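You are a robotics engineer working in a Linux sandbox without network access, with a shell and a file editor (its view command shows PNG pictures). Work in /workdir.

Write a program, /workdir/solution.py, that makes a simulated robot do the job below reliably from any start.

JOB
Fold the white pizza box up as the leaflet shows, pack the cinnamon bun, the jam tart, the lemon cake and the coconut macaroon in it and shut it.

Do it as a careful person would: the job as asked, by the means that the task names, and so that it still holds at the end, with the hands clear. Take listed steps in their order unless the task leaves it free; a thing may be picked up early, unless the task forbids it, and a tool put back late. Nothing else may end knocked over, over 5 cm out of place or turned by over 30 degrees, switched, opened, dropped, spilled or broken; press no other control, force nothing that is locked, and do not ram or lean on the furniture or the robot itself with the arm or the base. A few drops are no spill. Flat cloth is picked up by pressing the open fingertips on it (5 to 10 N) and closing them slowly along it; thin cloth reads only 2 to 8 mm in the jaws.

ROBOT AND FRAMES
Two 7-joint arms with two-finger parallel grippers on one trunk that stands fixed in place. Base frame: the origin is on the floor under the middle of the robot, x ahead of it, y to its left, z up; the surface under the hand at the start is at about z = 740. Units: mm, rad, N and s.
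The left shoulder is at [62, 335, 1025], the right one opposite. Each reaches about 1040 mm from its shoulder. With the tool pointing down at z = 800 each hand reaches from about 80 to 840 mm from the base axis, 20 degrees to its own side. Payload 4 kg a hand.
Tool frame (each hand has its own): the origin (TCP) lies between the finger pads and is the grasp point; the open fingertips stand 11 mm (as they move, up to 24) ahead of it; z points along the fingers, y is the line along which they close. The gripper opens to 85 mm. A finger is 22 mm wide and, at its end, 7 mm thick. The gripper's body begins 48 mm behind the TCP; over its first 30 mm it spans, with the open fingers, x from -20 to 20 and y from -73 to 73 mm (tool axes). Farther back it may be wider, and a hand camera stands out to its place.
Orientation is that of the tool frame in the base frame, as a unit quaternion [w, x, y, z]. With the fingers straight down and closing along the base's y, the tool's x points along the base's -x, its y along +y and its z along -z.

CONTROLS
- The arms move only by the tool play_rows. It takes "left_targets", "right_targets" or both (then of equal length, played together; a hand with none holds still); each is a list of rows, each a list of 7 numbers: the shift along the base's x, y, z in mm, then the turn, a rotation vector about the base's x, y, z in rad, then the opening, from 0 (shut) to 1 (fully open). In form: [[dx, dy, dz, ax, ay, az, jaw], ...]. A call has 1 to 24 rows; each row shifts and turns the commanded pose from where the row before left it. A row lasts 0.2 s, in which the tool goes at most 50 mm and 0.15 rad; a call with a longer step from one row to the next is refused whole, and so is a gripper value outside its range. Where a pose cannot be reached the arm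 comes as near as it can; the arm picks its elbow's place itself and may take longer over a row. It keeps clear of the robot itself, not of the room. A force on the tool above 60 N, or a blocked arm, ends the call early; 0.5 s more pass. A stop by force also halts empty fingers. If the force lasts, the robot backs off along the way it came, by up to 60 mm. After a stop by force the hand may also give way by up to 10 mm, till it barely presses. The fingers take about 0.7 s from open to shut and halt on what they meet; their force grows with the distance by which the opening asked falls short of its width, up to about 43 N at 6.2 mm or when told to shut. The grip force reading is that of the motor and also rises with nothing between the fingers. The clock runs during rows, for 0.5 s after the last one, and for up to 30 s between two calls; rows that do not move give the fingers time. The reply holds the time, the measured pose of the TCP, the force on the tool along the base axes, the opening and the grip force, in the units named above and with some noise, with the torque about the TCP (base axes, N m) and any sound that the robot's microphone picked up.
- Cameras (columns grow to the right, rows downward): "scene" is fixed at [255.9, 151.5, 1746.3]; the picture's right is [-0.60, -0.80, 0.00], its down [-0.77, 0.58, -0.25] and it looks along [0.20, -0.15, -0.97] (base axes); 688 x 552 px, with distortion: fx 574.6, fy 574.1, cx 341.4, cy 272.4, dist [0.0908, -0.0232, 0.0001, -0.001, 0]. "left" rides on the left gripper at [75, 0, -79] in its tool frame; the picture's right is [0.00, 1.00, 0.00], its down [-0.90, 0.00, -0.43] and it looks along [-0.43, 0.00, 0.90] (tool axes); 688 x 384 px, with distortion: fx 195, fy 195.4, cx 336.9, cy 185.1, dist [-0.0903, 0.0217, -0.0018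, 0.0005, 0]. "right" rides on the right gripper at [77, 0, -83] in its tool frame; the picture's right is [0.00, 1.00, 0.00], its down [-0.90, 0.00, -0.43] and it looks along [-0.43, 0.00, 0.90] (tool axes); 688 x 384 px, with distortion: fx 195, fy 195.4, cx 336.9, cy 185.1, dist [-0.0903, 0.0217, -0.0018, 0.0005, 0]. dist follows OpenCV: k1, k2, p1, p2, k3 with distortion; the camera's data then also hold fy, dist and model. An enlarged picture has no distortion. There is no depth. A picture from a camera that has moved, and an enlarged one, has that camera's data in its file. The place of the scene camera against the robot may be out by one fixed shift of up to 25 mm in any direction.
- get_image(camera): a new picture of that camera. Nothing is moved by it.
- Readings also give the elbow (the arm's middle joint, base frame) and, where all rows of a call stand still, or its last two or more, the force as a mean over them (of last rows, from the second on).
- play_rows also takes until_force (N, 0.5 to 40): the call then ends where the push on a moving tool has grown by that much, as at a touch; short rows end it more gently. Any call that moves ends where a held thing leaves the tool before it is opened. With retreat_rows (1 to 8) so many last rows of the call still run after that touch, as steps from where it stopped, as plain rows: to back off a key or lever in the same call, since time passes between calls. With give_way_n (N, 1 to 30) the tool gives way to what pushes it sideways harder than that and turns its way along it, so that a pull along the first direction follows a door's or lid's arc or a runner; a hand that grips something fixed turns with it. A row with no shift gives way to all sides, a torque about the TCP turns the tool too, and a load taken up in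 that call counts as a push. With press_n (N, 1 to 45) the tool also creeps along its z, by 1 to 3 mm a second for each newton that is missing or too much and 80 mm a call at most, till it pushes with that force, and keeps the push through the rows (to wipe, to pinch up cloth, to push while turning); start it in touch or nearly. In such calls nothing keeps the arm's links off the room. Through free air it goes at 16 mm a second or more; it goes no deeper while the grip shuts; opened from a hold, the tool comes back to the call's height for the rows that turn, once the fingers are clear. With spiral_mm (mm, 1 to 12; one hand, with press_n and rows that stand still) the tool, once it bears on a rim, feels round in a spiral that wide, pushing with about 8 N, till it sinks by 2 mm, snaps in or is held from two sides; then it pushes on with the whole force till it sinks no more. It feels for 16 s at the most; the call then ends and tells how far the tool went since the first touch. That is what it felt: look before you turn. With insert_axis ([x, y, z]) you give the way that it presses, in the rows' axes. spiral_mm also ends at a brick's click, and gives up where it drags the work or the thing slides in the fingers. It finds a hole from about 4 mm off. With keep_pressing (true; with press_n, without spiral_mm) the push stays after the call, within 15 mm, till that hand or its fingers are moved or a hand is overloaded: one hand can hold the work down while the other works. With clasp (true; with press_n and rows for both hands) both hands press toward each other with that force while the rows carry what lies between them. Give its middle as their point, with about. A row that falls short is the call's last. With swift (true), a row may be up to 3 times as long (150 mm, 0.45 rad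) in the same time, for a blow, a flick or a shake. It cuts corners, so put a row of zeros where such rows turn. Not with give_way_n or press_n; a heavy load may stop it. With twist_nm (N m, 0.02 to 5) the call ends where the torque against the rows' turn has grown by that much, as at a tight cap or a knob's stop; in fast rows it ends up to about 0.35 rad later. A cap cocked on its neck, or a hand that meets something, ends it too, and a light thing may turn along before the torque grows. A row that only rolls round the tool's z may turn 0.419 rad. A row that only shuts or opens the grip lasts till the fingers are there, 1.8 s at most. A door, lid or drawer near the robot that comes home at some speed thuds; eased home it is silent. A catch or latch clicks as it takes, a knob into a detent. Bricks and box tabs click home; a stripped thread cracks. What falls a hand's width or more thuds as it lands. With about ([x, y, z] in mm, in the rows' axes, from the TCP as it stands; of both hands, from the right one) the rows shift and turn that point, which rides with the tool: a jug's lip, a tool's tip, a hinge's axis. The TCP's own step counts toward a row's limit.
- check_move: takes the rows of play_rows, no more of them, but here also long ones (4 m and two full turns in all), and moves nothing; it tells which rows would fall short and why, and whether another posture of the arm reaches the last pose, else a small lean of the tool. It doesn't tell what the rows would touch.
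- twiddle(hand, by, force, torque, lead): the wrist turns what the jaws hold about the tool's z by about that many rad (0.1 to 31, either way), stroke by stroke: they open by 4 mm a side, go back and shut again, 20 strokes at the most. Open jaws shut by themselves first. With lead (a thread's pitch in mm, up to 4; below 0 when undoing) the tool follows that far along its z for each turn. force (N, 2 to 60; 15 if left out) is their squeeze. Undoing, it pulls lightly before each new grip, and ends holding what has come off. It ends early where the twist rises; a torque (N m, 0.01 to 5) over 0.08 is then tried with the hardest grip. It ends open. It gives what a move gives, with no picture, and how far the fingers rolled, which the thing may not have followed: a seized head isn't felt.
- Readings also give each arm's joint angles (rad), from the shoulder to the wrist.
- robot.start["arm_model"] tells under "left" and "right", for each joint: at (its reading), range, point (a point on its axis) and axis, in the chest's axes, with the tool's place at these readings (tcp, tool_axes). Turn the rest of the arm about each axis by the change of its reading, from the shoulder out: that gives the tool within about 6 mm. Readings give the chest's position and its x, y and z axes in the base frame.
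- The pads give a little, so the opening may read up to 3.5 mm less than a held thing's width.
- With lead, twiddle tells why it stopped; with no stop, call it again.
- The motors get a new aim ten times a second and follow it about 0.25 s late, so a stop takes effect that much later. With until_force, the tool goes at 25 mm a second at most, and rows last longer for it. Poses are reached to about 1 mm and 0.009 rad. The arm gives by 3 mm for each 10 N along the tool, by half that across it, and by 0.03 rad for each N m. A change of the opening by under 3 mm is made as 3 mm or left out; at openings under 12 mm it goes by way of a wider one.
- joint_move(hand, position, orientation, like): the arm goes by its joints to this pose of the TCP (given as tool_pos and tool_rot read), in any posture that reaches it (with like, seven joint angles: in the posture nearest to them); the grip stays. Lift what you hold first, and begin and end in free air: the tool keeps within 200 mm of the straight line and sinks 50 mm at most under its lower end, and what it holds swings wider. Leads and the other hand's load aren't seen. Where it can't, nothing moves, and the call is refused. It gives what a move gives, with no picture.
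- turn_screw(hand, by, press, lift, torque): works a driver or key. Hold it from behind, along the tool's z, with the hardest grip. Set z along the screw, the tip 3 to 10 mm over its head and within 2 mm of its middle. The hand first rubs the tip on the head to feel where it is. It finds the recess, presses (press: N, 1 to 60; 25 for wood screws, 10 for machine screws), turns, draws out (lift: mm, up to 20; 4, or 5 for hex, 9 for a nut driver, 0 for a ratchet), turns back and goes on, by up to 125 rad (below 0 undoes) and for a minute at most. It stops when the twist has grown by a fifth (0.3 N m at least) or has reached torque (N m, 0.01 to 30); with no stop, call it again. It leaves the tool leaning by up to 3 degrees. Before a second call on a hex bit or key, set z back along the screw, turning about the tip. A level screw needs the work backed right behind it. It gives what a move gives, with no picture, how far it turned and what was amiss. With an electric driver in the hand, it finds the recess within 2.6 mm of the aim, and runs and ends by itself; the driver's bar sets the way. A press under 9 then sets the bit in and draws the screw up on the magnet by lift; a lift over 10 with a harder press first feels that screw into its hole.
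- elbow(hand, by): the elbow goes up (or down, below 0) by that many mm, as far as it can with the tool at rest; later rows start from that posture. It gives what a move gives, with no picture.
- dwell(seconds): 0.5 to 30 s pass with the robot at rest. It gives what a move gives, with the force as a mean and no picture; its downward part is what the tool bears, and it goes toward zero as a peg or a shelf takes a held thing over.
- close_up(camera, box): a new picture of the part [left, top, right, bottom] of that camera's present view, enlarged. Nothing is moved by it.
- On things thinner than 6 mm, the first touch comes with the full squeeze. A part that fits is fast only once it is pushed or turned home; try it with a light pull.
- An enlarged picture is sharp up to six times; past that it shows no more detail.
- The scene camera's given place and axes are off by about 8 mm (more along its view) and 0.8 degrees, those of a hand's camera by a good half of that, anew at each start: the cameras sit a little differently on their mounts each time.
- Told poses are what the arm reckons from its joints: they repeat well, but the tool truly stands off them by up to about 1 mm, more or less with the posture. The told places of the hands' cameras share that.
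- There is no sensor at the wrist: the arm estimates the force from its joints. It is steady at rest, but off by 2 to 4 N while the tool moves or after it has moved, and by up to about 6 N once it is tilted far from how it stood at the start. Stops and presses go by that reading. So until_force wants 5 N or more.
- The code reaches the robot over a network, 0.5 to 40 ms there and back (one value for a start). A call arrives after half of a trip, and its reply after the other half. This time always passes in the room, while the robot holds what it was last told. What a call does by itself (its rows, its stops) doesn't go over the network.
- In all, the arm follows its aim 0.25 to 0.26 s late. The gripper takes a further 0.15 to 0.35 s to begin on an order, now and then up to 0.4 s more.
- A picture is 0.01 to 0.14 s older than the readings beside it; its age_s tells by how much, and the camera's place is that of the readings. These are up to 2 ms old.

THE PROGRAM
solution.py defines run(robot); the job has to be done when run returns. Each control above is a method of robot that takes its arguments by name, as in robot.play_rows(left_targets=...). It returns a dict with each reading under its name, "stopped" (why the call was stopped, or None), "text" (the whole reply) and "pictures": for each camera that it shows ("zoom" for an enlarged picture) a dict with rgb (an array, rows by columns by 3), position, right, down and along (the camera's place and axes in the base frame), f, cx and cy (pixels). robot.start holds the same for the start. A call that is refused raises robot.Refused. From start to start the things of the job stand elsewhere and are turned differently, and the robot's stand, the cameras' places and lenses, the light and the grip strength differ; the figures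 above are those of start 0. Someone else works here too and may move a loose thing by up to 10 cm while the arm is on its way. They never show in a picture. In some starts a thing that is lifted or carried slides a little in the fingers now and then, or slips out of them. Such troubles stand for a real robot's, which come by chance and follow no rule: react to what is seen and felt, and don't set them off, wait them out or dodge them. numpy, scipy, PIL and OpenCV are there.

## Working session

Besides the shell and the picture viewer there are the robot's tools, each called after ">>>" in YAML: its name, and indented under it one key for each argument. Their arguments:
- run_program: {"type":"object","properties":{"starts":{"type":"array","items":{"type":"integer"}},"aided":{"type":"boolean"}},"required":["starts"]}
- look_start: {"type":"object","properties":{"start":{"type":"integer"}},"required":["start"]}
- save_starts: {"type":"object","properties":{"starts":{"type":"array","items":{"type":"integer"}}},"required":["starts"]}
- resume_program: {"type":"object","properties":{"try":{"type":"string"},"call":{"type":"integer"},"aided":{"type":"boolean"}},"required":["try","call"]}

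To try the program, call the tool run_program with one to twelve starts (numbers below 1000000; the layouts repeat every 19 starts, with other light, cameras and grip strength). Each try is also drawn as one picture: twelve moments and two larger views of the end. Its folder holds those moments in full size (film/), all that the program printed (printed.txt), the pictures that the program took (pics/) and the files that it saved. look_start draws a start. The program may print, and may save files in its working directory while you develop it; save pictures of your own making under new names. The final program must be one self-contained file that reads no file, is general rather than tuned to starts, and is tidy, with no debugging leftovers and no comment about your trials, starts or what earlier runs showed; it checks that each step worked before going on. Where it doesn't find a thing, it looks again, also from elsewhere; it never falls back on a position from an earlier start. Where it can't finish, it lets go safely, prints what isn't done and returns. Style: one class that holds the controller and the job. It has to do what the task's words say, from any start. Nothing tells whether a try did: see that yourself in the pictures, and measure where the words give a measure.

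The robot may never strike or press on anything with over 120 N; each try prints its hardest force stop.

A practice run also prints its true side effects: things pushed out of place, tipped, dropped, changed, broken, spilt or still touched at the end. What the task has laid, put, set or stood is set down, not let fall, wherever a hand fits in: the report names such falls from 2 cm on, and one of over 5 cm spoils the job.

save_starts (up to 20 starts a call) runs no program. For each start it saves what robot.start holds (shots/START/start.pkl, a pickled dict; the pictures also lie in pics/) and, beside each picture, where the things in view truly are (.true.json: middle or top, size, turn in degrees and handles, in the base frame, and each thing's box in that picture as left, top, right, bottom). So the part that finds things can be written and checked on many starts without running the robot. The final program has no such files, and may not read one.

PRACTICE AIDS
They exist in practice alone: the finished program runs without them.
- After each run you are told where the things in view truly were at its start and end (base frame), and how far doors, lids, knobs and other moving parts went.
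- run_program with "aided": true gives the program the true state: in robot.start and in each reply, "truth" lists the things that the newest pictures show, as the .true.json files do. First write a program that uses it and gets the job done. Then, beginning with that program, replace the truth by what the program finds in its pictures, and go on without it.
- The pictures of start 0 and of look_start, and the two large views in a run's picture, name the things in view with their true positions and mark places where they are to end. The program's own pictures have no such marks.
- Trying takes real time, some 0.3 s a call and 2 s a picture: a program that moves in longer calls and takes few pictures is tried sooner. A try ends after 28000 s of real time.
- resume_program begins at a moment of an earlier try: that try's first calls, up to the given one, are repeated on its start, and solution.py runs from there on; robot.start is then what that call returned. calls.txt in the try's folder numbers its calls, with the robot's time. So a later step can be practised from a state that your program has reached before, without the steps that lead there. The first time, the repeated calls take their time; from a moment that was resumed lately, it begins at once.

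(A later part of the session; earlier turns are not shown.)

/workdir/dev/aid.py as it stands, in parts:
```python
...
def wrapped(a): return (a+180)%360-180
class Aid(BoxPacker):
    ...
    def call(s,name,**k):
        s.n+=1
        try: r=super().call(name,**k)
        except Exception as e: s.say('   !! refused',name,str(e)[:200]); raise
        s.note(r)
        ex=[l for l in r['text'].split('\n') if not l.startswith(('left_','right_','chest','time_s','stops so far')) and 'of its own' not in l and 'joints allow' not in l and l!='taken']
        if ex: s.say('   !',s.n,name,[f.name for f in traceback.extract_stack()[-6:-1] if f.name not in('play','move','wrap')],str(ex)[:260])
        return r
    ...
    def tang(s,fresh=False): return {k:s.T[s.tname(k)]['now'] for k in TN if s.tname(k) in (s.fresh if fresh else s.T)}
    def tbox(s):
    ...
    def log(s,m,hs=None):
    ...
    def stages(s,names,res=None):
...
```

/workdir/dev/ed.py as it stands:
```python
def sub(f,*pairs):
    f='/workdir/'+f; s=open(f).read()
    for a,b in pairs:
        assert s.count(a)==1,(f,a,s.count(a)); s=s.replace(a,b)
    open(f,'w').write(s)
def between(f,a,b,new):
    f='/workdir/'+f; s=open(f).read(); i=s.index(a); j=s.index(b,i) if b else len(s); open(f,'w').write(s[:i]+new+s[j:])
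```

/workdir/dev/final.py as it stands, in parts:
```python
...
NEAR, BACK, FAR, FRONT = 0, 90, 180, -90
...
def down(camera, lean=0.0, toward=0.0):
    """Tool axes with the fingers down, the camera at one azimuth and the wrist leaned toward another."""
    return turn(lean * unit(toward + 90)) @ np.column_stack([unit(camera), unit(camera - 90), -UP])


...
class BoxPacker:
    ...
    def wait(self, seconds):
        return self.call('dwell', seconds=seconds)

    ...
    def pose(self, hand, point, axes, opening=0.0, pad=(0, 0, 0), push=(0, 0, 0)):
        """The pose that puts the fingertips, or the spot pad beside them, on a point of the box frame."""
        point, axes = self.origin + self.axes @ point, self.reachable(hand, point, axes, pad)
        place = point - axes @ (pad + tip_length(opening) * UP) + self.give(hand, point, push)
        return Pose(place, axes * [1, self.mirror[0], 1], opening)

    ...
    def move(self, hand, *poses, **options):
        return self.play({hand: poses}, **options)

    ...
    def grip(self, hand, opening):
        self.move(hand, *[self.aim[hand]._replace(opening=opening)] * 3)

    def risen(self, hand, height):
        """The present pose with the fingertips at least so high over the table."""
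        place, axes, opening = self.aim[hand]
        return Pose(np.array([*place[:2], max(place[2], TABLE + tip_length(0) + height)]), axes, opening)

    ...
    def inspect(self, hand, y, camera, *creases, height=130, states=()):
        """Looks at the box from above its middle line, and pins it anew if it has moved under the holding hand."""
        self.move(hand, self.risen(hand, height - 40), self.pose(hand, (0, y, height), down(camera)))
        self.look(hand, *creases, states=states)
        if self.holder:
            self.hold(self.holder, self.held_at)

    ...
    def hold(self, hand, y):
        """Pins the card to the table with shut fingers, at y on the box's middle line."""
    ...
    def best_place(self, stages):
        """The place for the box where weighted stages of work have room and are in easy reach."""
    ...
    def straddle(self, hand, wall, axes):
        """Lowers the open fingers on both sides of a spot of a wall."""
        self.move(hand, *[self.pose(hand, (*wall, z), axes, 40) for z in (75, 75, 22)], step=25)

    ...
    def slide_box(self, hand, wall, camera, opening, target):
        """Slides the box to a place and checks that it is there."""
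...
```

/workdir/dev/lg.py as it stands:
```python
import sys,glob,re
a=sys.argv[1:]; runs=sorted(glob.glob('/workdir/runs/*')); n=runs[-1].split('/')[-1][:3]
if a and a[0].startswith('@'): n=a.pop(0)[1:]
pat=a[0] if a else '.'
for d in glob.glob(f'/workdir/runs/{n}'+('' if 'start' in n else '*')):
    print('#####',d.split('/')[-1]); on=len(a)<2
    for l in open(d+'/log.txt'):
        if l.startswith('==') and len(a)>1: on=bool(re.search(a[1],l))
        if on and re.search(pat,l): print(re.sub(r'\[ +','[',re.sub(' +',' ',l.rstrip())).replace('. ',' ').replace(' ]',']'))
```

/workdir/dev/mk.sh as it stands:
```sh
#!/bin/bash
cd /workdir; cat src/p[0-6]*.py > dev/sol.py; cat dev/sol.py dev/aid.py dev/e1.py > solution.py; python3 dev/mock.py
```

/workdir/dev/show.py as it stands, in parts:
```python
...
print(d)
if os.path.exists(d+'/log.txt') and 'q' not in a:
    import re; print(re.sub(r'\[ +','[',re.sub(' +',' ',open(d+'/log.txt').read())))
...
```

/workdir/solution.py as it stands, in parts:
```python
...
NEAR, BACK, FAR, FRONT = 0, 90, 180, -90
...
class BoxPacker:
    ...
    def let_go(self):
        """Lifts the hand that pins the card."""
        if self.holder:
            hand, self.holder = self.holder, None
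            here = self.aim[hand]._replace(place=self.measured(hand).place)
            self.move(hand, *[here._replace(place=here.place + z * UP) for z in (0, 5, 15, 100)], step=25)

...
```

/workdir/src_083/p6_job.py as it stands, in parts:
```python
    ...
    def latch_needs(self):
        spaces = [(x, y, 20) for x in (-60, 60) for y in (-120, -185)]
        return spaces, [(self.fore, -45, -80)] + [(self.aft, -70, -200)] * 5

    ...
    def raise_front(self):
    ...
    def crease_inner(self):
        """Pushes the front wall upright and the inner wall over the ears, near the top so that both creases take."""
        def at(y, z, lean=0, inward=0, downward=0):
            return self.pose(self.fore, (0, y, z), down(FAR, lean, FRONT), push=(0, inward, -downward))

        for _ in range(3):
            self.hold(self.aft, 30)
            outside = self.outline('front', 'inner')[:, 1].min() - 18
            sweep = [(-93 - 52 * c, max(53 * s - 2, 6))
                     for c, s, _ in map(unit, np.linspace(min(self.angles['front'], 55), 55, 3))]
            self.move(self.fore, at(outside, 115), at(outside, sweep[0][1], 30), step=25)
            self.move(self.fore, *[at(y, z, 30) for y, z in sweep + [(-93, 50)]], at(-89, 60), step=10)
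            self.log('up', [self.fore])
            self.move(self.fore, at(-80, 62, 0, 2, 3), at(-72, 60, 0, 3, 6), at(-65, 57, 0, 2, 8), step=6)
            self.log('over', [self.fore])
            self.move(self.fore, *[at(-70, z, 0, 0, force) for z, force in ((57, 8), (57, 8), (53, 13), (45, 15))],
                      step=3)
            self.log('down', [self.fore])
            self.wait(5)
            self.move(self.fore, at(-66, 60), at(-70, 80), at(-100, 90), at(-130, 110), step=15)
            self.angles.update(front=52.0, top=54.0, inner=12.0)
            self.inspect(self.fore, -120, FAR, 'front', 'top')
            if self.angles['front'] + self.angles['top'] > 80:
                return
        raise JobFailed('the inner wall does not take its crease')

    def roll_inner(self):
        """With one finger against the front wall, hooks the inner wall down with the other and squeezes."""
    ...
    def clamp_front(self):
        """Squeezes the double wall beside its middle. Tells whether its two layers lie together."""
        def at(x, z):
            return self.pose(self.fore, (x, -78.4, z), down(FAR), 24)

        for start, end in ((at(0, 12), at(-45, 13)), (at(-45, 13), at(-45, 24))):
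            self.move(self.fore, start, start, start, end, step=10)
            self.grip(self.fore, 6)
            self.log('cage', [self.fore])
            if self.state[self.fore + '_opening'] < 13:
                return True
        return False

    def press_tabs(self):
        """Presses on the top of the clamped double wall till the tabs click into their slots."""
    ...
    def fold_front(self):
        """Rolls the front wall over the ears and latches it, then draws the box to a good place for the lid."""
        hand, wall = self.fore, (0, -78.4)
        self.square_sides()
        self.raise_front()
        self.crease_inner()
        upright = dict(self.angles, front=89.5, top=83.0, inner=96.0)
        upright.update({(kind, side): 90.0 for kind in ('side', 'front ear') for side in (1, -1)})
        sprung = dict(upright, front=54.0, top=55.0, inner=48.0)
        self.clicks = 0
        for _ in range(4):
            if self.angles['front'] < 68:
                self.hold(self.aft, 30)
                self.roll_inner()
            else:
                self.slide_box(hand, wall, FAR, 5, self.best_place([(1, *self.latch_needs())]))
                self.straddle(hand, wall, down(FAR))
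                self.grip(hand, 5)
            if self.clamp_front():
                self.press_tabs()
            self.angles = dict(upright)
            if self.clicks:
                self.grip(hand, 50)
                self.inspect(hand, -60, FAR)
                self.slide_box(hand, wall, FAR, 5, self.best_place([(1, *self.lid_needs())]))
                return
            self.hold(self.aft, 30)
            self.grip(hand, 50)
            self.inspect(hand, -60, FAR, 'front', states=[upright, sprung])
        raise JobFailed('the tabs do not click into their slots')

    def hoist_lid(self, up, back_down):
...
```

```bash
cd /workdir && python3 - <<'E'
import sys; sys.path.insert(0,'dev')
from ed import *
sub('src/p6_job.py',
('''        """Squeezes the double wall beside its middle. Tells whether its two layers lie together."""
        def at(x, z):
            return self.pose(self.fore, (x, -78.4, z), down(FAR), 24)

        for start, end in ((at(0, 12), at(-45, 13)), (at(-45, 13), at(-45, 24))):
''','''        """Squeezes the double wall beside its middle, again and again. Tells whether its two layers lie together."""
        spots = [(0, 12)] + 4 * [(-45, 13), (-45, 24)]
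        poses = [self.pose(self.fore, (x, -78.4, z), down(FAR), 24) for x, z in spots]
        for start, end in zip(poses, poses[1:]):
'''),
('''        self.raise_front()
        self.crease_inner()
        upright''','''        self.raise_front()
        self.crease_inner()
        upright'''),
('''            if self.angles['front'] < 68:
                self.hold(self.aft, 30)
                self.roll_inner()
            else:
                self.slide_box(hand, wall, FAR, 5, self.best_place([(1, *self.latch_needs())]))
                self.straddle(hand, wall, down(FAR))
                self.grip(hand, 5)
            if self.clamp_front():
                self.press_tabs()
''','''            self.hold(self.aft, 30)
            self.roll_inner()
            clamped = self.clamp_front()
            if clamped:
                self.press_tabs()
'''),
('''            self.grip(hand, 50)
            self.inspect(hand, -60, FAR, 'front', states=[upright, sprung])
''','''            self.grip(hand, 50)
            self.move(hand, self.risen(hand, 90))
            self.wait(20)
            self.inspect(hand, -60, FAR, 'front', states=[upright, sprung])
            if self.angles['front'] < 42:
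                self.crease_inner()
            elif clamped and self.angles['front'] > 80:
                self.slide_box(hand, wall, FAR, 5, self.best_place([(1, *self.latch_needs())]))
'''))
E
grep -v -E "play_rows$|get_image$|dwell$|close_up$|joint_move$" runs/084_start2016/calls.txt | head; 
for d in runs/07[0-9]_* runs/08[0-2]_*; do [ -f $d/log.txt ] && grep -H -E " press |click|see fold_front" $d/log.txt | sed 's/runs\///; s/\/log.txt//; s/  */ /g' | cut -c1-175; done | grep -E "^(078|082|072_start(45|88|94))" | tail -70
```

```text
072_start45:233 press l[-45.5 -78.9 24.3] P[ 0 1 -4] w13.2/17.6 r[ 45.3 -81.1 54.9] P[ 4 -2 -17] box(-1.4,-1.7,0.1) WT73 IW99 nS88
072_start45:234 press l[-45.5 -78.9 24.3] P[ 1 1 -4] w13.2/17.5 r[ 45.3 -79.5 54. ] P[ 4 -3 -27] box(-1.4,-1.7,0.1) 
072_start45:235 press l[-45.5 -79. 24.3] P[ 1 1 -4] w13.2/17.9 r[ 45.3 -79.5 53.8] P[ 4 -5 -35] box(-1.4,-1.7,0.1) 
072_start45:236 press l[-45.5 -79. 24.3] P[ -1 4 -15] w13.2/17.2 r[ 45.3 -79.7 53.7] P[ 4 -8 -45] box(-1.2,-1.8,-0.0) 
072_start45:237 press l[-45.5 -79. 24. ] P[ -1 4 -24] w13.2/17.4 r[ 45.3 -79.9 53.6] P[ 4 -10 -50] box(-1.1,-2.1,-0.1) 
072_start45:238 press l[-46. -78.8 20.4] P[ -1 4 -28] w13.7/19.8 r[ 45.6 -80.7 53.5] P[ 4 -12 -52] box(-1.0,-2.2,-0.2) 
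072_start45:239 press l[-45.9 -79. 17.8] P[ 0 2 -29] w13.9/19.8 r[ 45.5 -81.3 53.4] P[ 4 -12 -54] box(-0.7,-2.7,-0.5 tilt1) 
072_start45:251 see fold_front 0.70 mv0 FW=47 err(-0.1,-0.2,-0.1) FW-43 IW-74 BAD
072_start45: ! 256 play_rows ['stages', 'fold_front', 'roll_inner'] ['heard: click, click']
072_start45:266 press l[-46.4 -79.6 12.9] P[ 1 0 -2] w9.2/17.5 r[ 44.8 -79.6 54.8] P[ 4 -1 -15] box(-0.8,-0.9,0.2) 
072_start45:272 see fold_front 0.79 mv2 err(0.3,-0.6,0.0) 
072_start88: ! 231 play_rows ['run', 'stages', 'fold_front', 'press_tabs'] ['heard: click, click']
072_start88:231 press l[-45.3 -76.6 11.8] P[ 2 -3 1] w9.5/15.3 r[ 45.5 -81. 57.2] P[ 2 -2 -21] box(-1.3,1.7,-0.3) WT81 IW100
072_start88:232 press l[-45.2 -76.9 11.5] P[ 2 -3 1] w9.5/15.1 r[ 45.5 -79.1 55.2] P[ 1 -5 -29] box(-1.5,1.4,-0.1) WT84 IW97
072_start88:238 see fold_front 0.83 mv2 err(-0.9,-0.3,-0.2) 
072_start94:232 press l[ 43.5 -82.9 56.3] P[ -1 -2 -17] r[-44.2 -79.3 10.7] P[0 0 1] w9.6/12.8 box(-4.4,-0.9,0.4) WT80 IW101
072_start94: ! 233 play_rows ['run', 'stages', 'fold_front', 'press_tabs'] ['heard: click, click']
072_start94:233 press l[ 43.5 -83.1 56.1] P[ -4 -4 -28] r[-44.3 -79.4 10.7] P[0 1 2] w9.6/12.5 box(-4.4,-1.2,0.5) 
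072_start94:234 press l[ 43.3 -82.7 54.6] P[ -5 -5 -32] r[-44.3 -79.3 10.7] P[1 2 2] w9.6/14.2 box(-4.4,-1.5,0.6) WT93 IW88
072_start94:240 see fold_front 0.87 mv5 err(0.3,-0.3,-0.0) 
078_start1007:237 see fold_front 0.72 mv2 FW=59 err(0.9,1.4,0.2) FW-8 IW+24 nBE+7 BAD
078_start1007:256 press l[-45.4 -79.8 11.5] P[ 2 1 -1] w9.1/13.2 r[ 42.9 -81.7 57.4] P[ -1 -5 -22] box(-4.1,-1.5,0.7) WT60 IW119
078_start1007:257 press l[-45.3 -80. 11.4] P[ 1 2 -1] w9.1/13.8 r[ 43.2 -81.9 57.1] P[ -1 -7 -32] box(-3.9,-1.6,0.6 tilt1) WT62 IW118
078_start1007: ! 258 play_rows ['run', 'stages', 'fold_front', 'press_tabs'] ['heard: click, click']
078_start1007:258 press l[-45.4 -80.1 11.4] P[ 1 3 -1] w9.4/13.9 r[ 43.3 -81.3 55. ] P[ -2 -9 -38] box(-3.8,-1.6,0.5) WT81 IW100
078_start1007:259 press l[-45.2 -80.3 10.1] P[ 0 3 -4] w9.4/14.5 r[ 43. -81.4 53.7] P[ -3 -11 -42] box(-3.5,-1.8,0.3) WT93 IW88
078_start1007:265 see fold_front 0.82 mv4 err(0.3,0.7,0.1) nBE+7
078_start1010: ! 248 play_rows ['run', 'stages', 'fold_front', 'press_tabs'] ['heard: click, click']
078_start1010:248 press l[-46.5 -77.9 13.8] P[-1 -1 -4] w9.6/14.1 r[ 45.2 -79.1 54.7] P[ 1 -1 -11] box(-3.1,0.3,-0.1) WT81 IW100
078_start1010:249 press l[-46.6 -78. 13.7] P[-1 0 -4] w9.6/14.1 r[ 45.4 -77.9 53.2] P[ 1 -2 -21] box(-3.1,0.3,-0.1) 
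078_start1010:255 see fold_front 0.74 mv4 err(-1.0,-0.1,0.1) 
078_start1015:230 press l[-45.6 -78.8 22.6] P[ 1 2 -2] w9.6/14.5 r[ 44.3 -80.3 54.9] P[ 3 2 -13] box(-2.1,0.1,-0.3 tilt1) WT78 IW102
078_start1015: ! 231 play_rows ['run', 'stages', 'fold_front', 'press_tabs'] ['heard: click, click']
078_start1015:231 press l[-45.5 -79. 22.5] P[ 1 3 -1] w9.6/14.5 r[ 44.7 -79.4 53.7] P[ 4 -1 -22] box(-2.0,-0.1,-0.2 tilt2) WT81 IW99 BW-2
078_start1015:232 press l[-45.5 -79. 22.5] P[0 4 0] w9.6/14.5 r[ 44.7 -79.4 53.2] P[ 5 -2 -28] box(-1.7,-0.5,-0.3 tilt2) WT86 IW94
078_start1015:238 see fold_front 0.88 mv2 err(-0.7,-0.3,0.1) 
078_start1016:239 press l[-46.3 -78. 12.3] P[-2 -1 -4] w9.2/14.1 r[ 45.7 -78.1 53.8] P[ 3 0 -12] box(-2.9,0.4,-0.6) WT77 IW104
078_start1016: ! 240 play_rows ['run', 'stages', 'fold_front', 'press_tabs'] ['heard: click, click']
078_start1016:240 press l[-46. -78. 11.8] P[-2 -1 -3] w9.2/13.5 r[ 45.7 -78.1 53.2] P[ 3 -4 -23] box(-2.9,0.2,-0.5) WT81 IW100
078_start1016:241 press l[-46.4 -78. 11.3] P[-2 -1 -2] w9.6/14.8 r[ 45.7 -78.5 52.4] P[ 3 -5 -31] box(-2.9,0.1,-0.5) WT86 IW95
078_start1016:247 see fold_front 0.78 mv4 err(0.2,-0.5,-0.2) 
082_start1003: ! 306 play_rows ['run', 'stages', 'fold_front', 'press_tabs'] ['heard: click, click']
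082_start1003:306 press l[-46.1 -80.1 19.8] P[1 1 1] w9.7/14.5 r[ 44.9 -80.7 54.6] P[ 1 -3 -17] box(-0.1,-1.4,-0.0) WT80 IW100
082_start1003:307 press l[-46. -80.2 19.8] P[1 2 2] w9.7/13.7 r[ 45.3 -80.3 53.7] P[ 2 -5 -27] box(0.1,-1.5,0.0 tilt1) 
082_start1003:313 see fold_front 0.79 mv1 err(-0.0,0.4,-0.1) 
082_start1006:241 press l[ 43.6 -83.6 57.6] P[ -5 -1 -17] r[-46. -79. 13.8] P[0 1 0] w9.4/17.9 box(-2.4,-1.2,0.3) WT73 IW107
082_start1006: ! 242 play_rows ['run', 'stages', 'fold_front', 'press_tabs'] ['heard: click, click']
082_start1006:242 press l[ 43.5 -82.8 56.3] P[ -5 -2 -25] r[-45.9 -79. 13.2] P[2 2 0] w9.8/17.6 box(-2.4,-1.1,0.3) WT81 IW100
082_start1006:243 press l[ 43.5 -82.9 56.2] P[ -7 -5 -33] r[-45.9 -79. 13.2] P[2 2 1] w9.8/17.9 box(-2.4,-1.1,0.3) 
082_start1006:249 see fold_front 0.83 mv2 err(-0.1,0.0,0.1) 
082_start1007: ! 242 play_rows ['run', 'stages', 'fold_front', 'press_tabs'] ['heard: click, click']
082_start1007:242 press l[-44.7 -78.3 21.7] P[2 1 0] w9.4/15.2 r[ 42.9 -83.4 57.7] P[ 1 -5 -21] box(-0.9,0.1,0.3) WT81 IW100
082_start1007:243 press l[-44.7 -78.4 21.7] P[2 1 0] w9.4/15.1 r[ 42.7 -81.2 56. ] P[ 0 -6 -28] box(-0.9,0.1,0.3) 
082_start1007:249 see fold_front 0.82 mv1 err(0.2,0.9,-0.0) 
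082_start1015:258 press l[-45.2 -80.1 23.9] P[0 1 0] w9.3/17.7 r[ 44.8 -80.1 54.7] P[ 3 1 -11] box(-0.7,-1.4,-0.2 tilt1) WT72 IW109
082_start1015: ! 259 play_rows ['run', 'stages', 'fold_front', 'press_tabs'] ['heard: click, click']
082_start1015:259 press l[-45.2 -80.2 23.9] P[0 2 0] w9.6/18.0 r[ 44.8 -80.2 53.7] P[ 4 -1 -20] box(-0.6,-1.5,-0.2 tilt1) WT81 IW100
082_start1015:260 press l[-45.1 -80.2 23.9] P[-1 3 0] w9.6/18.6 r[ 44.9 -80.4 53.6] P[ 4 -3 -28] box(-0.5,-1.7,-0.2 tilt1) 
082_start1015:266 see fold_front 0.89 mv2 err(-0.3,-0.1,0.1) 
082_start1016:247 press l[-43.8 -77.8 12.4] P[-2 -1 -3] w9.2/14.0 r[ 47.6 -77.2 53.6] P[ 4 -1 -12] box(-2.6,0.8,-0.5) WT74 IW106
082_start1016: ! 248 play_rows ['run', 'stages', 'fold_front', 'press_tabs'] ['heard: click, click']
082_start1016:248 press l[-43.7 -78. 11.7] P[-2 -1 -2] w9.6/14.5 r[ 47.6 -77.4 52.7] P[ 3 -3 -24] box(-2.6,0.7,-0.5) WT80 IW100
082_start1016:249 press l[-43.7 -78.1 11.4] P[-2 -1 -2] w9.6/15.3 r[ 47.6 -77.6 52.4] P[ 4 -4 -30] box(-2.5,0.6,-0.6) WT84 IW97
082_start1016:255 see fold_front 0.86 mv4 err(0.3,-0.3,0.2) 
082_start84: ! 270 play_rows ['run', 'stages', 'fold_front', 'press_tabs'] ['heard: click, click']
082_start84:270 press l[-45.6 -77.5 21.8] P[0 1 2] w9.6/13.0 r[ 45.1 -80.5 55.3] P[ 2 -1 -17] box(-1.2,0.4,-0.5) WT80 IW100
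082_start84:271 press l[-45.6 -77.6 21.8] P[0 1 3] w9.6/13.0 r[ 45.3 -80. 54.8] P[ 3 -3 -26] box(-1.2,0.4,-0.5) 
082_start84:277 see fold_front 0.90 mv1 err(0.6,-0.4,-0.1) 
```

```bash
cd /workdir && grep -H "== fold_front" runs/082_*/log.txt; cat > dev/e2.py <<'E'
class T(Aid):
    first=True
    def clamp_front(s):
        if s.first and MODE=='noclamp':
            s.first=False
            a,b=[s.pose(s.fore,(x,-78.4,z),down(FAR),24) for x,z in((0,12),(-45,13))]
            s.move(s.fore,a,a,a,b,step=10); s.grip(s.fore,6); s.log('cage0',[s.fore]); return False
        return super().clamp_front()
    def press_tabs(s):
        if s.first and MODE=='nopress':
            s.first=False; s.let_go(); s.move(s.aft, s.pose(s.aft, (0, 200, 150), down(BACK))); return
        super().press_tabs()
def run(robot): T(robot).stages(['fold_front'],RES)
E
(cat src/p[0-6]*.py dev/aid.py dev/e2.py; echo "MODE,RES='noclamp','082_start1007'") > solution.py
```

```text
runs/082_start1003/log.txt:== fold_front call 247 t 415.1
runs/082_start1006/log.txt:== fold_front call 179 t 313.1
runs/082_start1007/log.txt:== fold_front call 178 t 315.1
runs/082_start1015/log.txt:== fold_front call 184 t 315.0
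runs/082_start1016/log.txt:== fold_front call 185 t 330.5
runs/082_start84/log.txt:== fold_front call 197 t 341.8
```

>>> resume_program:
  try: "082_start1007"
  call: 178
  aided: true

```text
start 1007: the program ran to its end; ended at 502 s after 95 calls; force stops 0; side effects: none; picture: runs/087_start1007/film.png
truly, at the start (base frame, mm): white pizza box middle [530.0, -80.0, 741.0], turned 164.0 degrees; cinnamon bun middle [423.0, 157.0, 759.0], turned 9.0 degrees; white pizza box inside top [529.0, -82.0, 743.0], turned 164.0 degrees; jam tart middle [506.0, 170.0, 759.0], turned 89.0 degrees; lemon cake middle [410.0, 240.0, 760.0], turned 169.0 degrees; coconut macaroon middle [492.0, 253.0, 761.0], turned -111.0 degrees; small cake board middle [458.0, 205.0, 744.0], turned -171.0 degrees; white pizza box right side middle [432.0, -53.0, 741.0], turned to -0.0 degrees (shut 90.0, open 0.0); white pizza box right back ear middle [404.0, -155.0, 741.0], turned to 0.0 degrees (shut 90.0, open 0.0); white pizza box right front ear middle [462.0, 50.0, 741.0], turned to -0.0 degrees (shut 90.0, open 0.0); white pizza box back wall middle [501.0, -183.0, 741.0], turned to -0.0 degrees (shut 90.0, open 0.0); white pizza box front wall middle [558.0, 22.0, 741.0], turned to -0.0 degrees (shut 90.0, open 0.0); white pizza box inner wall middle [573.0, 75.0, 741.0], turned to 0.0 degrees (shut 90.0, open 0.0); white pizza box wall top middle [566.0, 49.0, 741.0], turned to -0.0 degrees (shut 90.0, open 0.0); white pizza box right lid wing middle [385.0, -258.0, 741.0], turned to 0.0 degrees (shut 90.0, open 0.0); white pizza box lid middle [473.0, -280.0, 741.0], turned to 0.0 degrees (shut 90.0, open 0.0)
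truly, at the end (base frame, mm): white pizza box middle [509.0, -64.0, 742.0], turned -180.0 degrees; cinnamon bun middle [423.0, 157.0, 759.0], turned 9.0 degrees; white pizza box inside top [509.0, -65.0, 743.0], turned -180.0 degrees; jam tart middle [506.0, 170.0, 759.0], turned 89.0 degrees; lemon cake middle [410.0, 240.0, 760.0], turned 169.0 degrees; coconut macaroon middle [492.0, 253.0, 761.0], turned -111.0 degrees; white pizza box wall top middle [509.0, 15.0, 791.0], turned to 87.3 degrees (shut 90.0, open 0.0); white pizza box inner wall middle [509.0, 11.0, 767.0], turned to 91.9 degrees (shut 90.0, open 0.0); white pizza box front wall middle [509.0, 18.0, 766.0], turned to 89.4 degrees (shut 90.0, open 0.0); white pizza box left front ear middle [556.0, 15.0, 766.0], turned to 89.6 degrees (shut 90.0, open 0.0); white pizza box right front ear middle [463.0, 15.0, 765.0], turned to 89.6 degrees (shut 90.0, open 0.0); white pizza box left side middle [586.0, -63.0, 766.0], turned to 90.3 degrees (shut 90.0, open 0.0); white pizza box right side middle [433.0, -64.0, 766.0], turned to 91.5 degrees (shut 90.0, open 0.0); white pizza box left back ear middle [558.0, -140.0, 766.0], turned to 93.9 degrees (shut 90.0, open 0.0); white pizza box right back ear middle [461.0, -139.0, 765.0], turned to 95.4 degrees (shut 90.0, open 0.0); white pizza box back wall middle [509.0, -170.0, 742.0], turned to -0.0 degrees (shut 90.0, open 0.0)
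truly, parts that move: white pizza box right side turns from 90 (shut) to 0 (open) degrees: -0 at the start, -0 to 160.1 on the way, 91.5 at the end; white pizza box right back ear turns from 90 (shut) to 0 (open) degrees: 0 at the start, -76.1 to 163.3 on the way, 95.4 at the end; white pizza box right front ear turns from 90 (shut) to 0 (open) degrees: -0 at the start, -76.2 to 150.7 on the way, 89.6 at the end; white pizza box back wall turns from 90 (shut) to 0 (open) degrees: -0 at the start, -0.2 to 2.9 on the way, -0 at the end; white pizza box front wall turns from 90 (shut) to 0 (open) degrees: -0 at the start, -0 to 91.1 on the way, 89.4 at the end; white pizza box inner wall turns from 90 (shut) to 0 (open) degrees: 0 at the start, 0 to 104.5 on the way, 91.9 at the end; white pizza box wall top turns from 90 (shut) to 0 (open) degrees: -0 at the start, -3.7 to 98.2 on the way, 87.3 at the end; white pizza box right lid wing turns from 90 (shut) to 0 (open) degrees: 0 at the start, 0 to 0 on the way, 0 at the end
```

```bash
cd /workdir && python3 dev/lg.py | tail -42 | cut -c1-170; (cat src/p[0-6]*.py dev/aid.py dev/e2.py; echo "MODE,RES='nopress','082_start1007'") > solution.py
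```

```text
##### 087_start1007
== fold_front call 178 t 315.7
180 squared l[-76.4 -24.6 19] P[2 0 1] w3.1/27.8 r[0.3 28.6 7] P[0 0 -27] box(-0.4,-0.3,-0.2) fS90 fFE84
184 see square_sides 0.83 mv0 fS=90 err(0.5,0.4,0.3)
187 see take_end 0.71 mv0 err(0.6,0.3,0.1)
191 push l[0.1 -149.8 2.5] P[0 12 -8] w68.2/8.2 r[-0.1 28.7 7] P[-1 -3 -32] box(-0.6,-0.1,-0.2)
 |-1 r45 N11 T-8 |-1 r45 N11 T-2 |3 r45 N11 T0 |8 r45 N12 T2 |15 r45 N11 T3 |19 r45 N11 T3 |25 r45 N10 T4 |34 r45 N12 T5 |45 r45 N12 T6 |57 r46 N10 T5
203 see lift_edge 0.74 mv1 err(0.4,-0.3,0.1)
205 scoop l[-0.1 -139.9 15] P[1 -7 1] w2.8/28.2 box(-0.4,0.2,-0.2) FW7 WT12 IW40
206 hoist l[0.6 -79.5 70.7] P[-1 3 9] w2.8/28.1 box(0.0,-0.1,0.4 tilt2) FW90 WT-4 IW2 BW2 nFE90 fS88 fFE90
216 see raise_front 0.75 mv0 FW=49 IW=10 err(0.4,0.1,0.1)
218 up l[-0.7 -89.7 57.6] P[-1 4 0] box(-0.4,-0.2,-0.1) WT6 IW16 BW0
219 over l[-1.3 -64.8 54.2] P[1 3 -7] box(-0.4,-0.1,-0.1) WT63 IW26 nFE104 fFE104
220 down l[-1.4 -66.9 45.8] P[0 -1 -18] box(-0.4,-0.2,-0.1) FW88 WT98 IW28 nFE90 fS90 fFE90
225 see crease_inner 0.72 mv0 FW=52 WT=57 err(0.5,0.2,0.0) WT-2
228 hook l[-0.3 -68.6 61.4] P[2 1 1] w45.8/0.6 box(-0.7,-0.2,-0.0) FW90 WT56 IW14
229 roll l[-0.1 -62.6 45.5] P[0 1 2] w43.0/0.9 box(-0.7,-0.3,-0.0) WT68 IW16
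230 roll l[-0.8 -68.8 32.1] P[-1 5 -6] w28.3/3.6 box(-0.7,-0.3,-0.0) WT98 IW32
231 roll l[-1.2 -72.4 25.2] P[-1 3 -5] w21.3/5.6 box(-0.7,-0.3,-0.0) IW55
232 deep l[-2 -71.9 19.6] P[-2 3 -14] w22.0/7.5 box(-0.7,-0.3,-0.0) IW58
235 squeezed l[-2.1 -73.5 19.3] P[1 -2 -12] w19.9/30.0 box(-0.7,-0.3,-0.0) WT95 IW65
237 cage0 l[-42.8 -75.2 13.4] P[-5 0 -4] w16.1/27.6 box(-1.0,-0.4,-0.3) WT76 IW94
243 see fold_front 0.66 mv1 FW=99 err(1.4,1.0,0.4) FW+9 BAD
246 hook l[-0.2 -69.5 61.1] P[0 0 2] w46.5/0.2 box(-1.4,-0.8,-0.4) WT58 IW61
247 roll l[-0.6 -63.1 44.7] P[0 3 3] w44.1/1.3 box(-1.4,-0.9,-0.4)
248 roll l[-1.3 -68.7 30.8] P[1 3 -3] w29.7/2.0 box(-1.4,-0.8,-0.4) WT67 IW68
249 roll l[-1.6 -73.3 25.6] P[-1 4 -4] w20.3/3.5 box(-1.4,-0.9,-0.4) WT76 IW81
250 deep l[-1.5 -73.7 12.8] P[-1 4 -5] w19.9/2.6 box(-1.4,-0.8,-0.4) WT82 IW82
253 squeezed l[-1.4 -79.2 12.2] P[1 2 -4] w9.4/4.3 box(-1.4,-0.8,-0.4) WT76 IW104
255 cage l[-45.1 -78.8 11.8] P[0 -1 0] w9.4/20.8 box(-1.4,-0.8,-0.4) WT79 IW101
258 press l[-45.1 -79 11.7] P[0 -1 -1] w9.4/20.9 r[43.8 -82.9 57.1] P[-1 -5 -20] box(-2.3,-0.5,0.1)
 ! 259 play_rows ['stages', 'fold_front', 'press_tabs', 'press_tabs'] ['heard: click, click']
259 press l[-45.1 -79 11.7] P[1 0 -1] w9.4/20.4 r[43.8 -81.4 55.8] P[-1 -6 -30] box(-2.3,-0.5,0.1)
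260 press l[-45.1 -79.1 11.7] P[0 0 -1] w9.4/21.3 r[43.9 -81.2 55.3] P[-2 -7 -38] box(-2.3,-0.6,0.1) WT82 IW99
266 see fold_front 0.82 mv2 err(-0.1,0.9,-0.1)
270 slid [489.5 -123.3 180.2] [509.5 -63.3 180] l[-20.7 -138 19] P[-1 0 1] w9.4/21.0 box(-19.9,-59.9,-0.0) WT88 IW93
273 see slide_box 0.80 mv1 err(0.4,1.0,0.1)
real 299 sim 502.1
```

>>> resume_program:
  try: "082_start1007"
  call: 178
  aided: true

```text
start 1007: the program ran to its end; ended at 539 s after 116 calls; force stops 0; side effects: none; picture: runs/088_start1007/film.png
truly, at the start (base frame, mm): white pizza box middle [530.0, -80.0, 741.0], turned 164.0 degrees; cinnamon bun middle [423.0, 157.0, 759.0], turned 9.0 degrees; white pizza box inside top [529.0, -82.0, 743.0], turned 164.0 degrees; jam tart middle [506.0, 170.0, 759.0], turned 89.0 degrees; lemon cake middle [410.0, 240.0, 760.0], turned 169.0 degrees; coconut macaroon middle [492.0, 253.0, 761.0], turned -111.0 degrees; small cake board middle [458.0, 205.0, 744.0], turned -171.0 degrees; white pizza box right side middle [432.0, -53.0, 741.0], turned to -0.0 degrees (shut 90.0, open 0.0); white pizza box right back ear middle [404.0, -155.0, 741.0], turned to 0.0 degrees (shut 90.0, open 0.0); white pizza box right front ear middle [462.0, 50.0, 741.0], turned to -0.0 degrees (shut 90.0, open 0.0); white pizza box back wall middle [501.0, -183.0, 741.0], turned to -0.0 degrees (shut 90.0, open 0.0); white pizza box front wall middle [558.0, 22.0, 741.0], turned to -0.0 degrees (shut 90.0, open 0.0); white pizza box inner wall middle [573.0, 75.0, 741.0], turned to 0.0 degrees (shut 90.0, open 0.0); white pizza box wall top middle [566.0, 49.0, 741.0], turned to -0.0 degrees (shut 90.0, open 0.0); white pizza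 box right lid wing middle [385.0, -258.0, 741.0], turned to 0.0 degrees (shut 90.0, open 0.0); white pizza box lid middle [473.0, -280.0, 741.0], turned to 0.0 degrees (shut 90.0, open 0.0)
truly, at the end (base frame, mm): white pizza box middle [510.0, -64.0, 742.0], turned -180.0 degrees; cinnamon bun middle [423.0, 157.0, 759.0], turned 9.0 degrees; white pizza box inside top [510.0, -66.0, 743.0], turned -180.0 degrees; jam tart middle [506.0, 170.0, 759.0], turned 89.0 degrees; lemon cake middle [410.0, 240.0, 760.0], turned 169.0 degrees; coconut macaroon middle [492.0, 253.0, 761.0], turned -111.0 degrees; white pizza box wall top middle [510.0, 15.0, 791.0], turned to 81.9 degrees (shut 90.0, open 0.0); white pizza box inner wall middle [510.0, 11.0, 767.0], turned to 97.2 degrees (shut 90.0, open 0.0); white pizza box front wall middle [510.0, 18.0, 766.0], turned to 89.5 degrees (shut 90.0, open 0.0); white pizza box right front ear middle [463.0, 14.0, 765.0], turned to 89.6 degrees (shut 90.0, open 0.0); white pizza box left front ear middle [557.0, 15.0, 766.0], turned to 89.6 degrees (shut 90.0, open 0.0); white pizza box right side middle [434.0, -64.0, 766.0], turned to 91.5 degrees (shut 90.0, open 0.0); white pizza box left side middle [587.0, -63.0, 766.0], turned to 90.5 degrees (shut 90.0, open 0.0); white pizza box right back ear middle [462.0, -140.0, 765.0], turned to 95.4 degrees (shut 90.0, open 0.0); white pizza box left back ear middle [560.0, -140.0, 766.0], turned to 93.9 degrees (shut 90.0, open 0.0); white pizza box back wall middle [511.0, -170.0, 742.0], turned to -0.0 degrees (shut 90.0, open 0.0)
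truly, parts that move: white pizza box right side turns from 90 (shut) to 0 (open) degrees: -0 at the start, -0 to 91.9 on the way, 91.5 at the end; white pizza box right back ear turns from 90 (shut) to 0 (open) degrees: 0 at the start, 0 to 95.5 on the way, 95.4 at the end; white pizza box right front ear turns from 90 (shut) to 0 (open) degrees: -0 at the start, -0 to 103.2 on the way, 89.6 at the end; white pizza box back wall turns from 90 (shut) to 0 (open) degrees: -0 at the start, -0.2 to 2.8 on the way, -0 at the end; white pizza box front wall turns from 90 (shut) to 0 (open) degrees: -0 at the start, -0 to 91 on the way, 89.5 at the end; white pizza box inner wall turns from 90 (shut) to 0 (open) degrees: 0 at the start, -1.9 to 109.5 on the way, 97.2 at the end; white pizza box wall top turns from 90 (shut) to 0 (open) degrees: -0 at the start, -0.1 to 98.4 on the way, 81.9 at the end; white pizza box right lid wing turns from 90 (shut) to 0 (open) degrees: 0 at the start, 0 to 0 on the way, 0 at the end
```

```bash
cd /workdir && python3 dev/lg.py | tail -28 | cut -c1-170; cp dev/final_083.py solution.py
```

```text
228 hook l[1.7 -69.5 62.9] P[0 0 2] w46.9/0.1 box(-0.4,-0.6,-0.2) WT56 IW11
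229 roll l[1.5 -63.3 46.7] P[-2 2 0] w43.0/0.7 box(-0.4,-0.7,-0.2) FW90 WT70 IW12
230 roll l[0.4 -69.1 33.5] P[-1 5 -7] w28.0/3.2 box(-0.4,-0.6,-0.2) WT98 IW30
231 roll l[0.2 -71.8 26.9] P[0 2 -5] w22.8/2.8 box(-0.4,-0.6,-0.2) IW50
232 deep l[-0.5 -72.6 19.3] P[-1 2 -12] w21.7/8.2 box(-0.4,-0.7,-0.2) IW59
235 squeezed l[-0.5 -74 19.4] P[-1 -3 -10] w19.9/30.5 box(-0.4,-0.6,-0.2) FW89 WT93 IW67
237 cage l[-41.5 -76.1 14.5] P[-4 0 -4] w15.0/26.8 box(-0.7,-0.8,-0.1) WT74 IW97
239 cage l[-43.3 -78.8 22.5] P[-3 0 0] w9.4/14.6 box(-0.7,-0.9,-0.1) WT70 IW110
243 see hold 0.83 mv2 err(0.0,-0.0,0.1)
246 hold r[-0.4 28.9 7.1] P[1 1 -28] box(-0.0,0.0,-0.1)
252 see fold_front 0.68 mv1 FW=81 err(0.5,0.7,0.1) FW-8 BAD
257 slid [489.9 -122.5 179.7] [469.9 -162.5 180] l[21.8 -38.3 19.3] P[0 0 0] w9.4/20.3 box(19.9,39.8,0.2) WT79 IW102
260 see slide_box 0.70 mv1 err(0.5,1.0,0.3) FW-8
263 see hold 0.83 mv1 err(0.2,0.2,0.3) FW-8
266 hold r[-0.4 28.9 6.9] P[0 1 -28] box(-0.2,-0.2,-0.3) IW100
269 hook l[1.7 -68.4 62] P[0 1 2] w45.8/0.9 box(-0.2,-0.1,-0.3)
 ! 270 play_rows ['stages', 'fold_front', 'roll_inner'] ['heard: click, click']
270 roll l[1.2 -62.5 46.4] P[0 2 0] w43.8/1.6 box(-0.2,-0.1,-0.3) FW90
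271 roll l[1.3 -67.4 31.3] P[-1 3 -1] w29.7/1.8 box(-0.2,-0.1,-0.3) WT80
272 roll l[1.1 -72.2 24.8] P[0 3 -1] w20.6/1.4 box(-0.2,0.1,-0.3) IW98
273 deep l[1.3 -72.7 12.5] P[-1 1 -1] w20.6/0.7 box(-0.2,0.1,-0.3)
276 squeezed l[1.5 -78.2 11.2] P[-1 2 1] w9.4/17.5 box(-0.2,0.1,-0.3)
278 cage l[-43.8 -78 11.8] P[1 -1 1] w9.4/22.3 box(-0.2,0.1,-0.3)
281 press l[-43.9 -78.1 11.8] P[1 1 2] w9.4/22.3 r[43.3 -82.3 57.1] P[-2 -5 -23] box(-0.8,0.2,0.0)
287 see fold_front 0.81 mv1 err(0.5,0.8,-0.1)
291 slid [469.7 -163.6 180.6] [509.7 -63.6 180] l[-39.8 -177.3 19.6] P[-1 -1 0] w9.4/20.2 box(-41.8,-98.9,-0.3) WT82
294 see slide_box 0.91 mv2 err(0.5,1.4,0.1)
real 353 sim 539.1
```

```bash
cd /workdir && sed -i "s/elif clamped and self.angles\['front'\] > 80:/elif clamped and self.angles['front'] > 68:/" src/p6_job.py && cat > dev/e2.py <<'E'
class T(Truth):
    def square_sides(s): pass
    def raise_front(s):
        s.aim['left']=s.aim['left']._replace(opening=0); s.aim['right']=s.aim['right']._replace(opening=0)
        upright = dict(s.angles, front=89.5, top=83.0, inner=96.0)
        sprung = dict(upright, front=54.0, top=55.0, inner=48.0)
        s.hold(s.aft,30); s.cheat=False
        s.inspect(s.fore,-60,FAR,'front',states=[upright,sprung]); s.cheat=True
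    def settle(s,*a,**k):
        ok=super().settle(*a,**k); b=s.tbox(); s.box=s.box+(b-s.box)*[1,1,0]-[0,0,wrapped(s.box[2]-b[2])]; return ok
def run(robot):
    s=T(robot); s.call('get_image',camera='scene')
    s.box=np.array([0,0,0.]); s.angles.update(s.tang()); s.box=s.tbox(); s.room=np.full((225,425),100.)
    s.log('start'); s.stages(['fold_front'])
E
cat src/p[0-6]*.py dev/aid.py dev/e2.py > solution.py
```

```text
(no output)
```

>>> resume_program:
  try: "084_start2008"
  call: 251
  aided: true

```text
start 2008: the program ran to its end; ended at 715 s after 105 calls; force stops 0; side effects: none; picture: runs/089_start2008/film.png
truly, at the start (base frame, mm): white pizza box middle [550.0, -164.0, 741.0], turned -172.0 degrees; cinnamon bun middle [370.0, 208.0, 759.0], turned -26.0 degrees; white pizza box inside top [550.0, -166.0, 743.0], turned -172.0 degrees; jam tart middle [445.0, 170.0, 759.0], turned 54.0 degrees; lemon cake middle [408.0, 283.0, 760.0], turned 134.0 degrees; coconut macaroon middle [483.0, 246.0, 761.0], turned -146.0 degrees; small cake board middle [426.0, 227.0, 744.0], turned 154.0 degrees; white pizza box right side middle [450.0, -178.0, 741.0], turned to -0.0 degrees (shut 90.0, open 0.0); white pizza box right front ear middle [435.0, -72.0, 741.0], turned to -0.0 degrees (shut 90.0, open 0.0); white pizza box right back ear middle [465.0, -283.0, 741.0], turned to 0.0 degrees (shut 90.0, open 0.0); white pizza box front wall middle [535.0, -59.0, 741.0], turned to -0.0 degrees (shut 90.0, open 0.0); white pizza box wall top middle [531.0, -31.0, 741.0], turned to -0.0 degrees (shut 90.0, open 0.0); white pizza box back wall middle [565.0, -269.0, 741.0], turned to -0.0 degrees (shut 90.0, open 0.0);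 white pizza box inner wall middle [527.0, -4.0, 741.0], turned to 0.0 degrees (shut 90.0, open 0.0); white pizza box left side middle [650.0, -150.0, 741.0], turned to -0.0 degrees (shut 90.0, open 0.0); white pizza box right lid wing middle [490.0, -385.0, 741.0], turned to 0.0 degrees (shut 90.0, open 0.0)
truly, at the end (base frame, mm): white pizza box middle [511.0, -51.0, 742.0], turned 180.0 degrees; cinnamon bun middle [370.0, 208.0, 759.0], turned -26.0 degrees; white pizza box inside top [511.0, -53.0, 743.0], turned 180.0 degrees; jam tart middle [445.0, 170.0, 759.0], turned 54.0 degrees; lemon cake middle [408.0, 283.0, 760.0], turned 134.0 degrees; coconut macaroon middle [483.0, 246.0, 761.0], turned -146.0 degrees; white pizza box wall top middle [511.0, 27.0, 791.0], turned to 89.0 degrees (shut 90.0, open 0.0); white pizza box inner wall middle [511.0, 23.0, 766.0], turned to 90.1 degrees (shut 90.0, open 0.0); white pizza box front wall middle [511.0, 31.0, 766.0], turned to 89.4 degrees (shut 90.0, open 0.0); white pizza box left front ear middle [558.0, 27.0, 766.0], turned to 89.6 degrees (shut 90.0, open 0.0); white pizza box right front ear middle [464.0, 27.0, 765.0], turned to 89.6 degrees (shut 90.0, open 0.0); white pizza box left side middle [588.0, -51.0, 766.0], turned to 89.8 degrees (shut 90.0, open 0.0); white pizza box right side middle [435.0, -51.0, 766.0], turned to 91.1 degrees (shut 90.0, open 0.0); white pizza box left back ear middle [560.0, -126.0, 766.0], turned to 96.9 degrees (shut 90.0, open 0.0); white pizza box right back ear middle [462.0, -131.0, 765.0], turned to 87.2 degrees (shut 90.0, open 0.0); white pizza box back wall middle [511.0, -157.0, 742.0], turned to -0.0 degrees (shut 90.0, open 0.0)
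truly, parts that move: white pizza box right side turns from 90 (shut) to 0 (open) degrees: -0 at the start, -0 to 91.5 on the way, 91.1 at the end; white pizza box right front ear turns from 90 (shut) to 0 (open) degrees: -0 at the start, -0 to 95.6 on the way, 89.6 at the end; white pizza box right back ear turns from 90 (shut) to 0 (open) degrees: 0 at the start, 0 to 87.2 on the way, 87.2 at the end; white pizza box front wall turns from 90 (shut) to 0 (open) degrees: -0 at the start, -0 to 90.8 on the way, 89.4 at the end; white pizza box wall top turns from 90 (shut) to 0 (open) degrees: -0 at the start, -0 to 96.2 on the way, 89 at the end; white pizza box back wall turns from 90 (shut) to 0 (open) degrees: -0 at the start, -1.1 to 0.2 on the way, -0 at the end; white pizza box inner wall turns from 90 (shut) to 0 (open) degrees: 0 at the start, 0 to 103 on the way, 90.1 at the end; white pizza box left side turns from 90 (shut) to 0 (open) degrees: -0 at the start, -0 to 90.5 on the way, 89.8 at the end
```

```bash
cd /workdir && python3 dev/lg.py | tail -45 | cut -c1-170; cp dev/final_083.py solution.py
```

```text
== fold_front call 1 t 460.5
4 see settle 0.82 mv2 err(0.6,2.0,0.4) IW-45
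7 hold r[2.1 30.2 6.5] P[0 -1 -26] box(0.0,0.0,0.0) WT46
10 see settle 0.47 mv3 FW=15 err(2.1,-1.4,-0.5) FW-2 IW+88
12 up l[-0.6 -88.3 59.6] P[1 1 -1] box(-0.0,0.0,-0.0) FW28 WT58 IW58
13 over l[1.2 -64.4 51.2] P[1 0 0] box(-0.0,0.0,-0.0)
14 down l[1.8 -73.1 33.6] P[3 -1 -1] box(-0.0,0.0,-0.0)
19 see settle NOT-OK 0.21 mv0 FW=52 WT=54 err(0.0,-0.0,0.0) FW+24 WT-50 BAD
22 hook l[-0.6 -69.8 64.5] P[0 -1 -4] w48.0/0.1 box(0.2,-0.0,0.2) FW80 WT64 IW46 nFE89 fFE89
23 roll l[0 -63.3 48.6] P[1 1 -3] w47.5/0.7 box(0.2,0.0,0.2) FW88 IW48
24 roll l[-0.6 -72.8 36.2] P[-1 9 -11] w36.3/7.3 box(-0.2,0.3,0.0) FW91 WT79 IW60 nFE96 fFE95
25 roll l[-0.6 -76.8 34.6] P[-4 13 -20] w30.8/15.7 box(-0.2,0.4,0.0) WT87 IW73 nFE93 fFE92
 ! 26 play_rows ['stages', 'fold_front', 'roll_inner'] ['stopped in row 4 (left hand): the held thing left the tool; the commanded pose is now the measured one']
29 deep l[-2.4 -71.4 21.1] P[0 -2 -13] w35.2/9.0 box(-0.1,-3.0,-0.1) FW88 WT90 IW65 nFE90 fFE90
32 squeezed l[-2.4 -71.7 21] P[3 -9 -11] w35.2/9.3 box(-0.1,-3.3,-0.1)
 ! 33 play_rows ['stages', 'fold_front', 'clamp_front'] ['stopped in row 7 (left hand): the held thing left the tool; the commanded pose is now the measured one']
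37 cage l[-42.8 -75.5 16.3] P[-2 -2 -7] w34.8/6.6 box(-0.5,-7.4,0.2) WT82 IW76
 ! 38 play_rows ['stages', 'fold_front', 'clamp_front'] ['stopped in row 1 (left hand): the held thing left the tool; the commanded pose is now the measured one']
42 cage l[-45.7 -78.4 25.3] P[2 -1 -1] w34.8/6.9 box(-0.3,-9.2,0.6) WT76
44 cage l[-45 -78.3 16.7] P[1 -2 -6] w34.8/6.5 box(-0.2,-9.4,0.5) WT81
 ! 45 play_rows ['stages', 'fold_front', 'clamp_front'] ['stopped in row 1 (left hand): the held thing left the tool; the commanded pose is now the measured one']
49 cage l[-45.1 -78.7 24.3] P[1 -1 -2] w34.8/7.4 box(-0.2,-11.0,0.6) WT74
51 cage l[-45 -78.4 16] P[-1 -1 -9] w34.8/7.1 box(-0.2,-11.3,0.6) WT84 IW73
 ! 52 play_rows ['stages', 'fold_front', 'clamp_front'] ['stopped in row 1 (left hand): the held thing left the tool; the commanded pose is now the measured one']
56 cage l[-44.9 -78.3 25.2] P[2 -2 0] w34.8/6.9 box(-0.2,-12.3,0.6) FW87 WT74
58 cage l[-44.7 -78.6 16.5] P[1 -2 -6] w34.8/6.2 box(-0.2,-12.3,0.6) WT79 IW77
 ! 59 play_rows ['stages', 'fold_front', 'clamp_front'] ['stopped in row 1 (left hand): the held thing left the tool; the commanded pose is now the measured one']
63 cage l[-45.1 -78.5 25] P[2 -2 -2] w34.8/7.4 box(-0.3,-13.2,0.7) WT73 IW74
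69 see settle 0.52 mv15 FW=58 err(1.9,-1.1,-0.5) FW+8 IW-13 BAD
73 see settle 0.83 mv2 err(0.8,2.0,0.3)
76 hold r[1.2 30.3 6.4] P[-1 -1 -29] box(0.0,0.0,0.0) FW50 WT58 IW58 fFE87
79 hook l[-0.5 -68.6 64.2] P[2 -2 -1] w46.4/0.1 box(0.1,0.0,0.1) FW90 fFE90
80 roll l[-0.3 -62.7 47.3] P[1 1 -2] w44.0/1.0 box(0.1,0.1,0.1)
81 roll l[-0.7 -68.4 32.2] P[0 3 -5] w27.9/1.8 box(0.1,-0.0,0.1) WT69 IW66
82 roll l[-0.9 -72.2 26.4] P[2 1 -6] w20.5/2.2 box(0.1,0.1,0.1) WT78 IW77
83 deep l[-0.4 -72.9 14] P[2 0 -4] w20.5/1.5 box(0.1,0.1,0.1) WT84 IW80
86 squeezed l[-0.1 -78.4 12.8] P[0 -1 -3] w9.7/3.4 box(0.1,-0.1,0.1) WT77 IW103
88 cage l[-45.3 -78.1 13.6] P[2 -2 0] w9.7/7.4 box(0.1,-0.1,0.1) WT80 IW101
 ! 91 play_rows ['run', 'stages', 'fold_front', 'press_tabs'] ['heard: click, click']
91 press l[-45.6 -78.8 13.6] P[2 0 -1] w9.7/7.3 r[44.9 -79.6 54.5] P[1 -3 -15] box(-0.1,-0.8,0.1)
92 press l[-45.6 -78.7 13.5] P[2 0 -1] w9.7/7.8 r[45.1 -79.8 53.6] P[3 -5 -24] box(-0.1,-0.8,0.1) WT87 IW93
98 see settle NOT-OK 0.29 mv0 err(-0.1,0.8,0.1) BAD
102 slid [451.6 -192.4 180.4] [511.6 -52.4 180] l[-61.6 -218.6 20.9] P[1 -1 -2] w9.7/11.3 box(-60.1,-140.4,-0.5) WT90 IW91
105 see settle NOT-OK 0.40 mv0 err(-0.7,1.1,0.0) BAD
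real 400 sim 714.6
```

```bash
cd /workdir && sed -i "s/if self.angles\['front'\] < 42:/if self.angles['front'] < 30:/" src/p6_job.py && bash dev/mk.sh; df -h /workdir | tail -1
```

```text
real 26 sim 982.8000000000013 719 169
/dev/vda        252G  6.1G   76G   8% /
```

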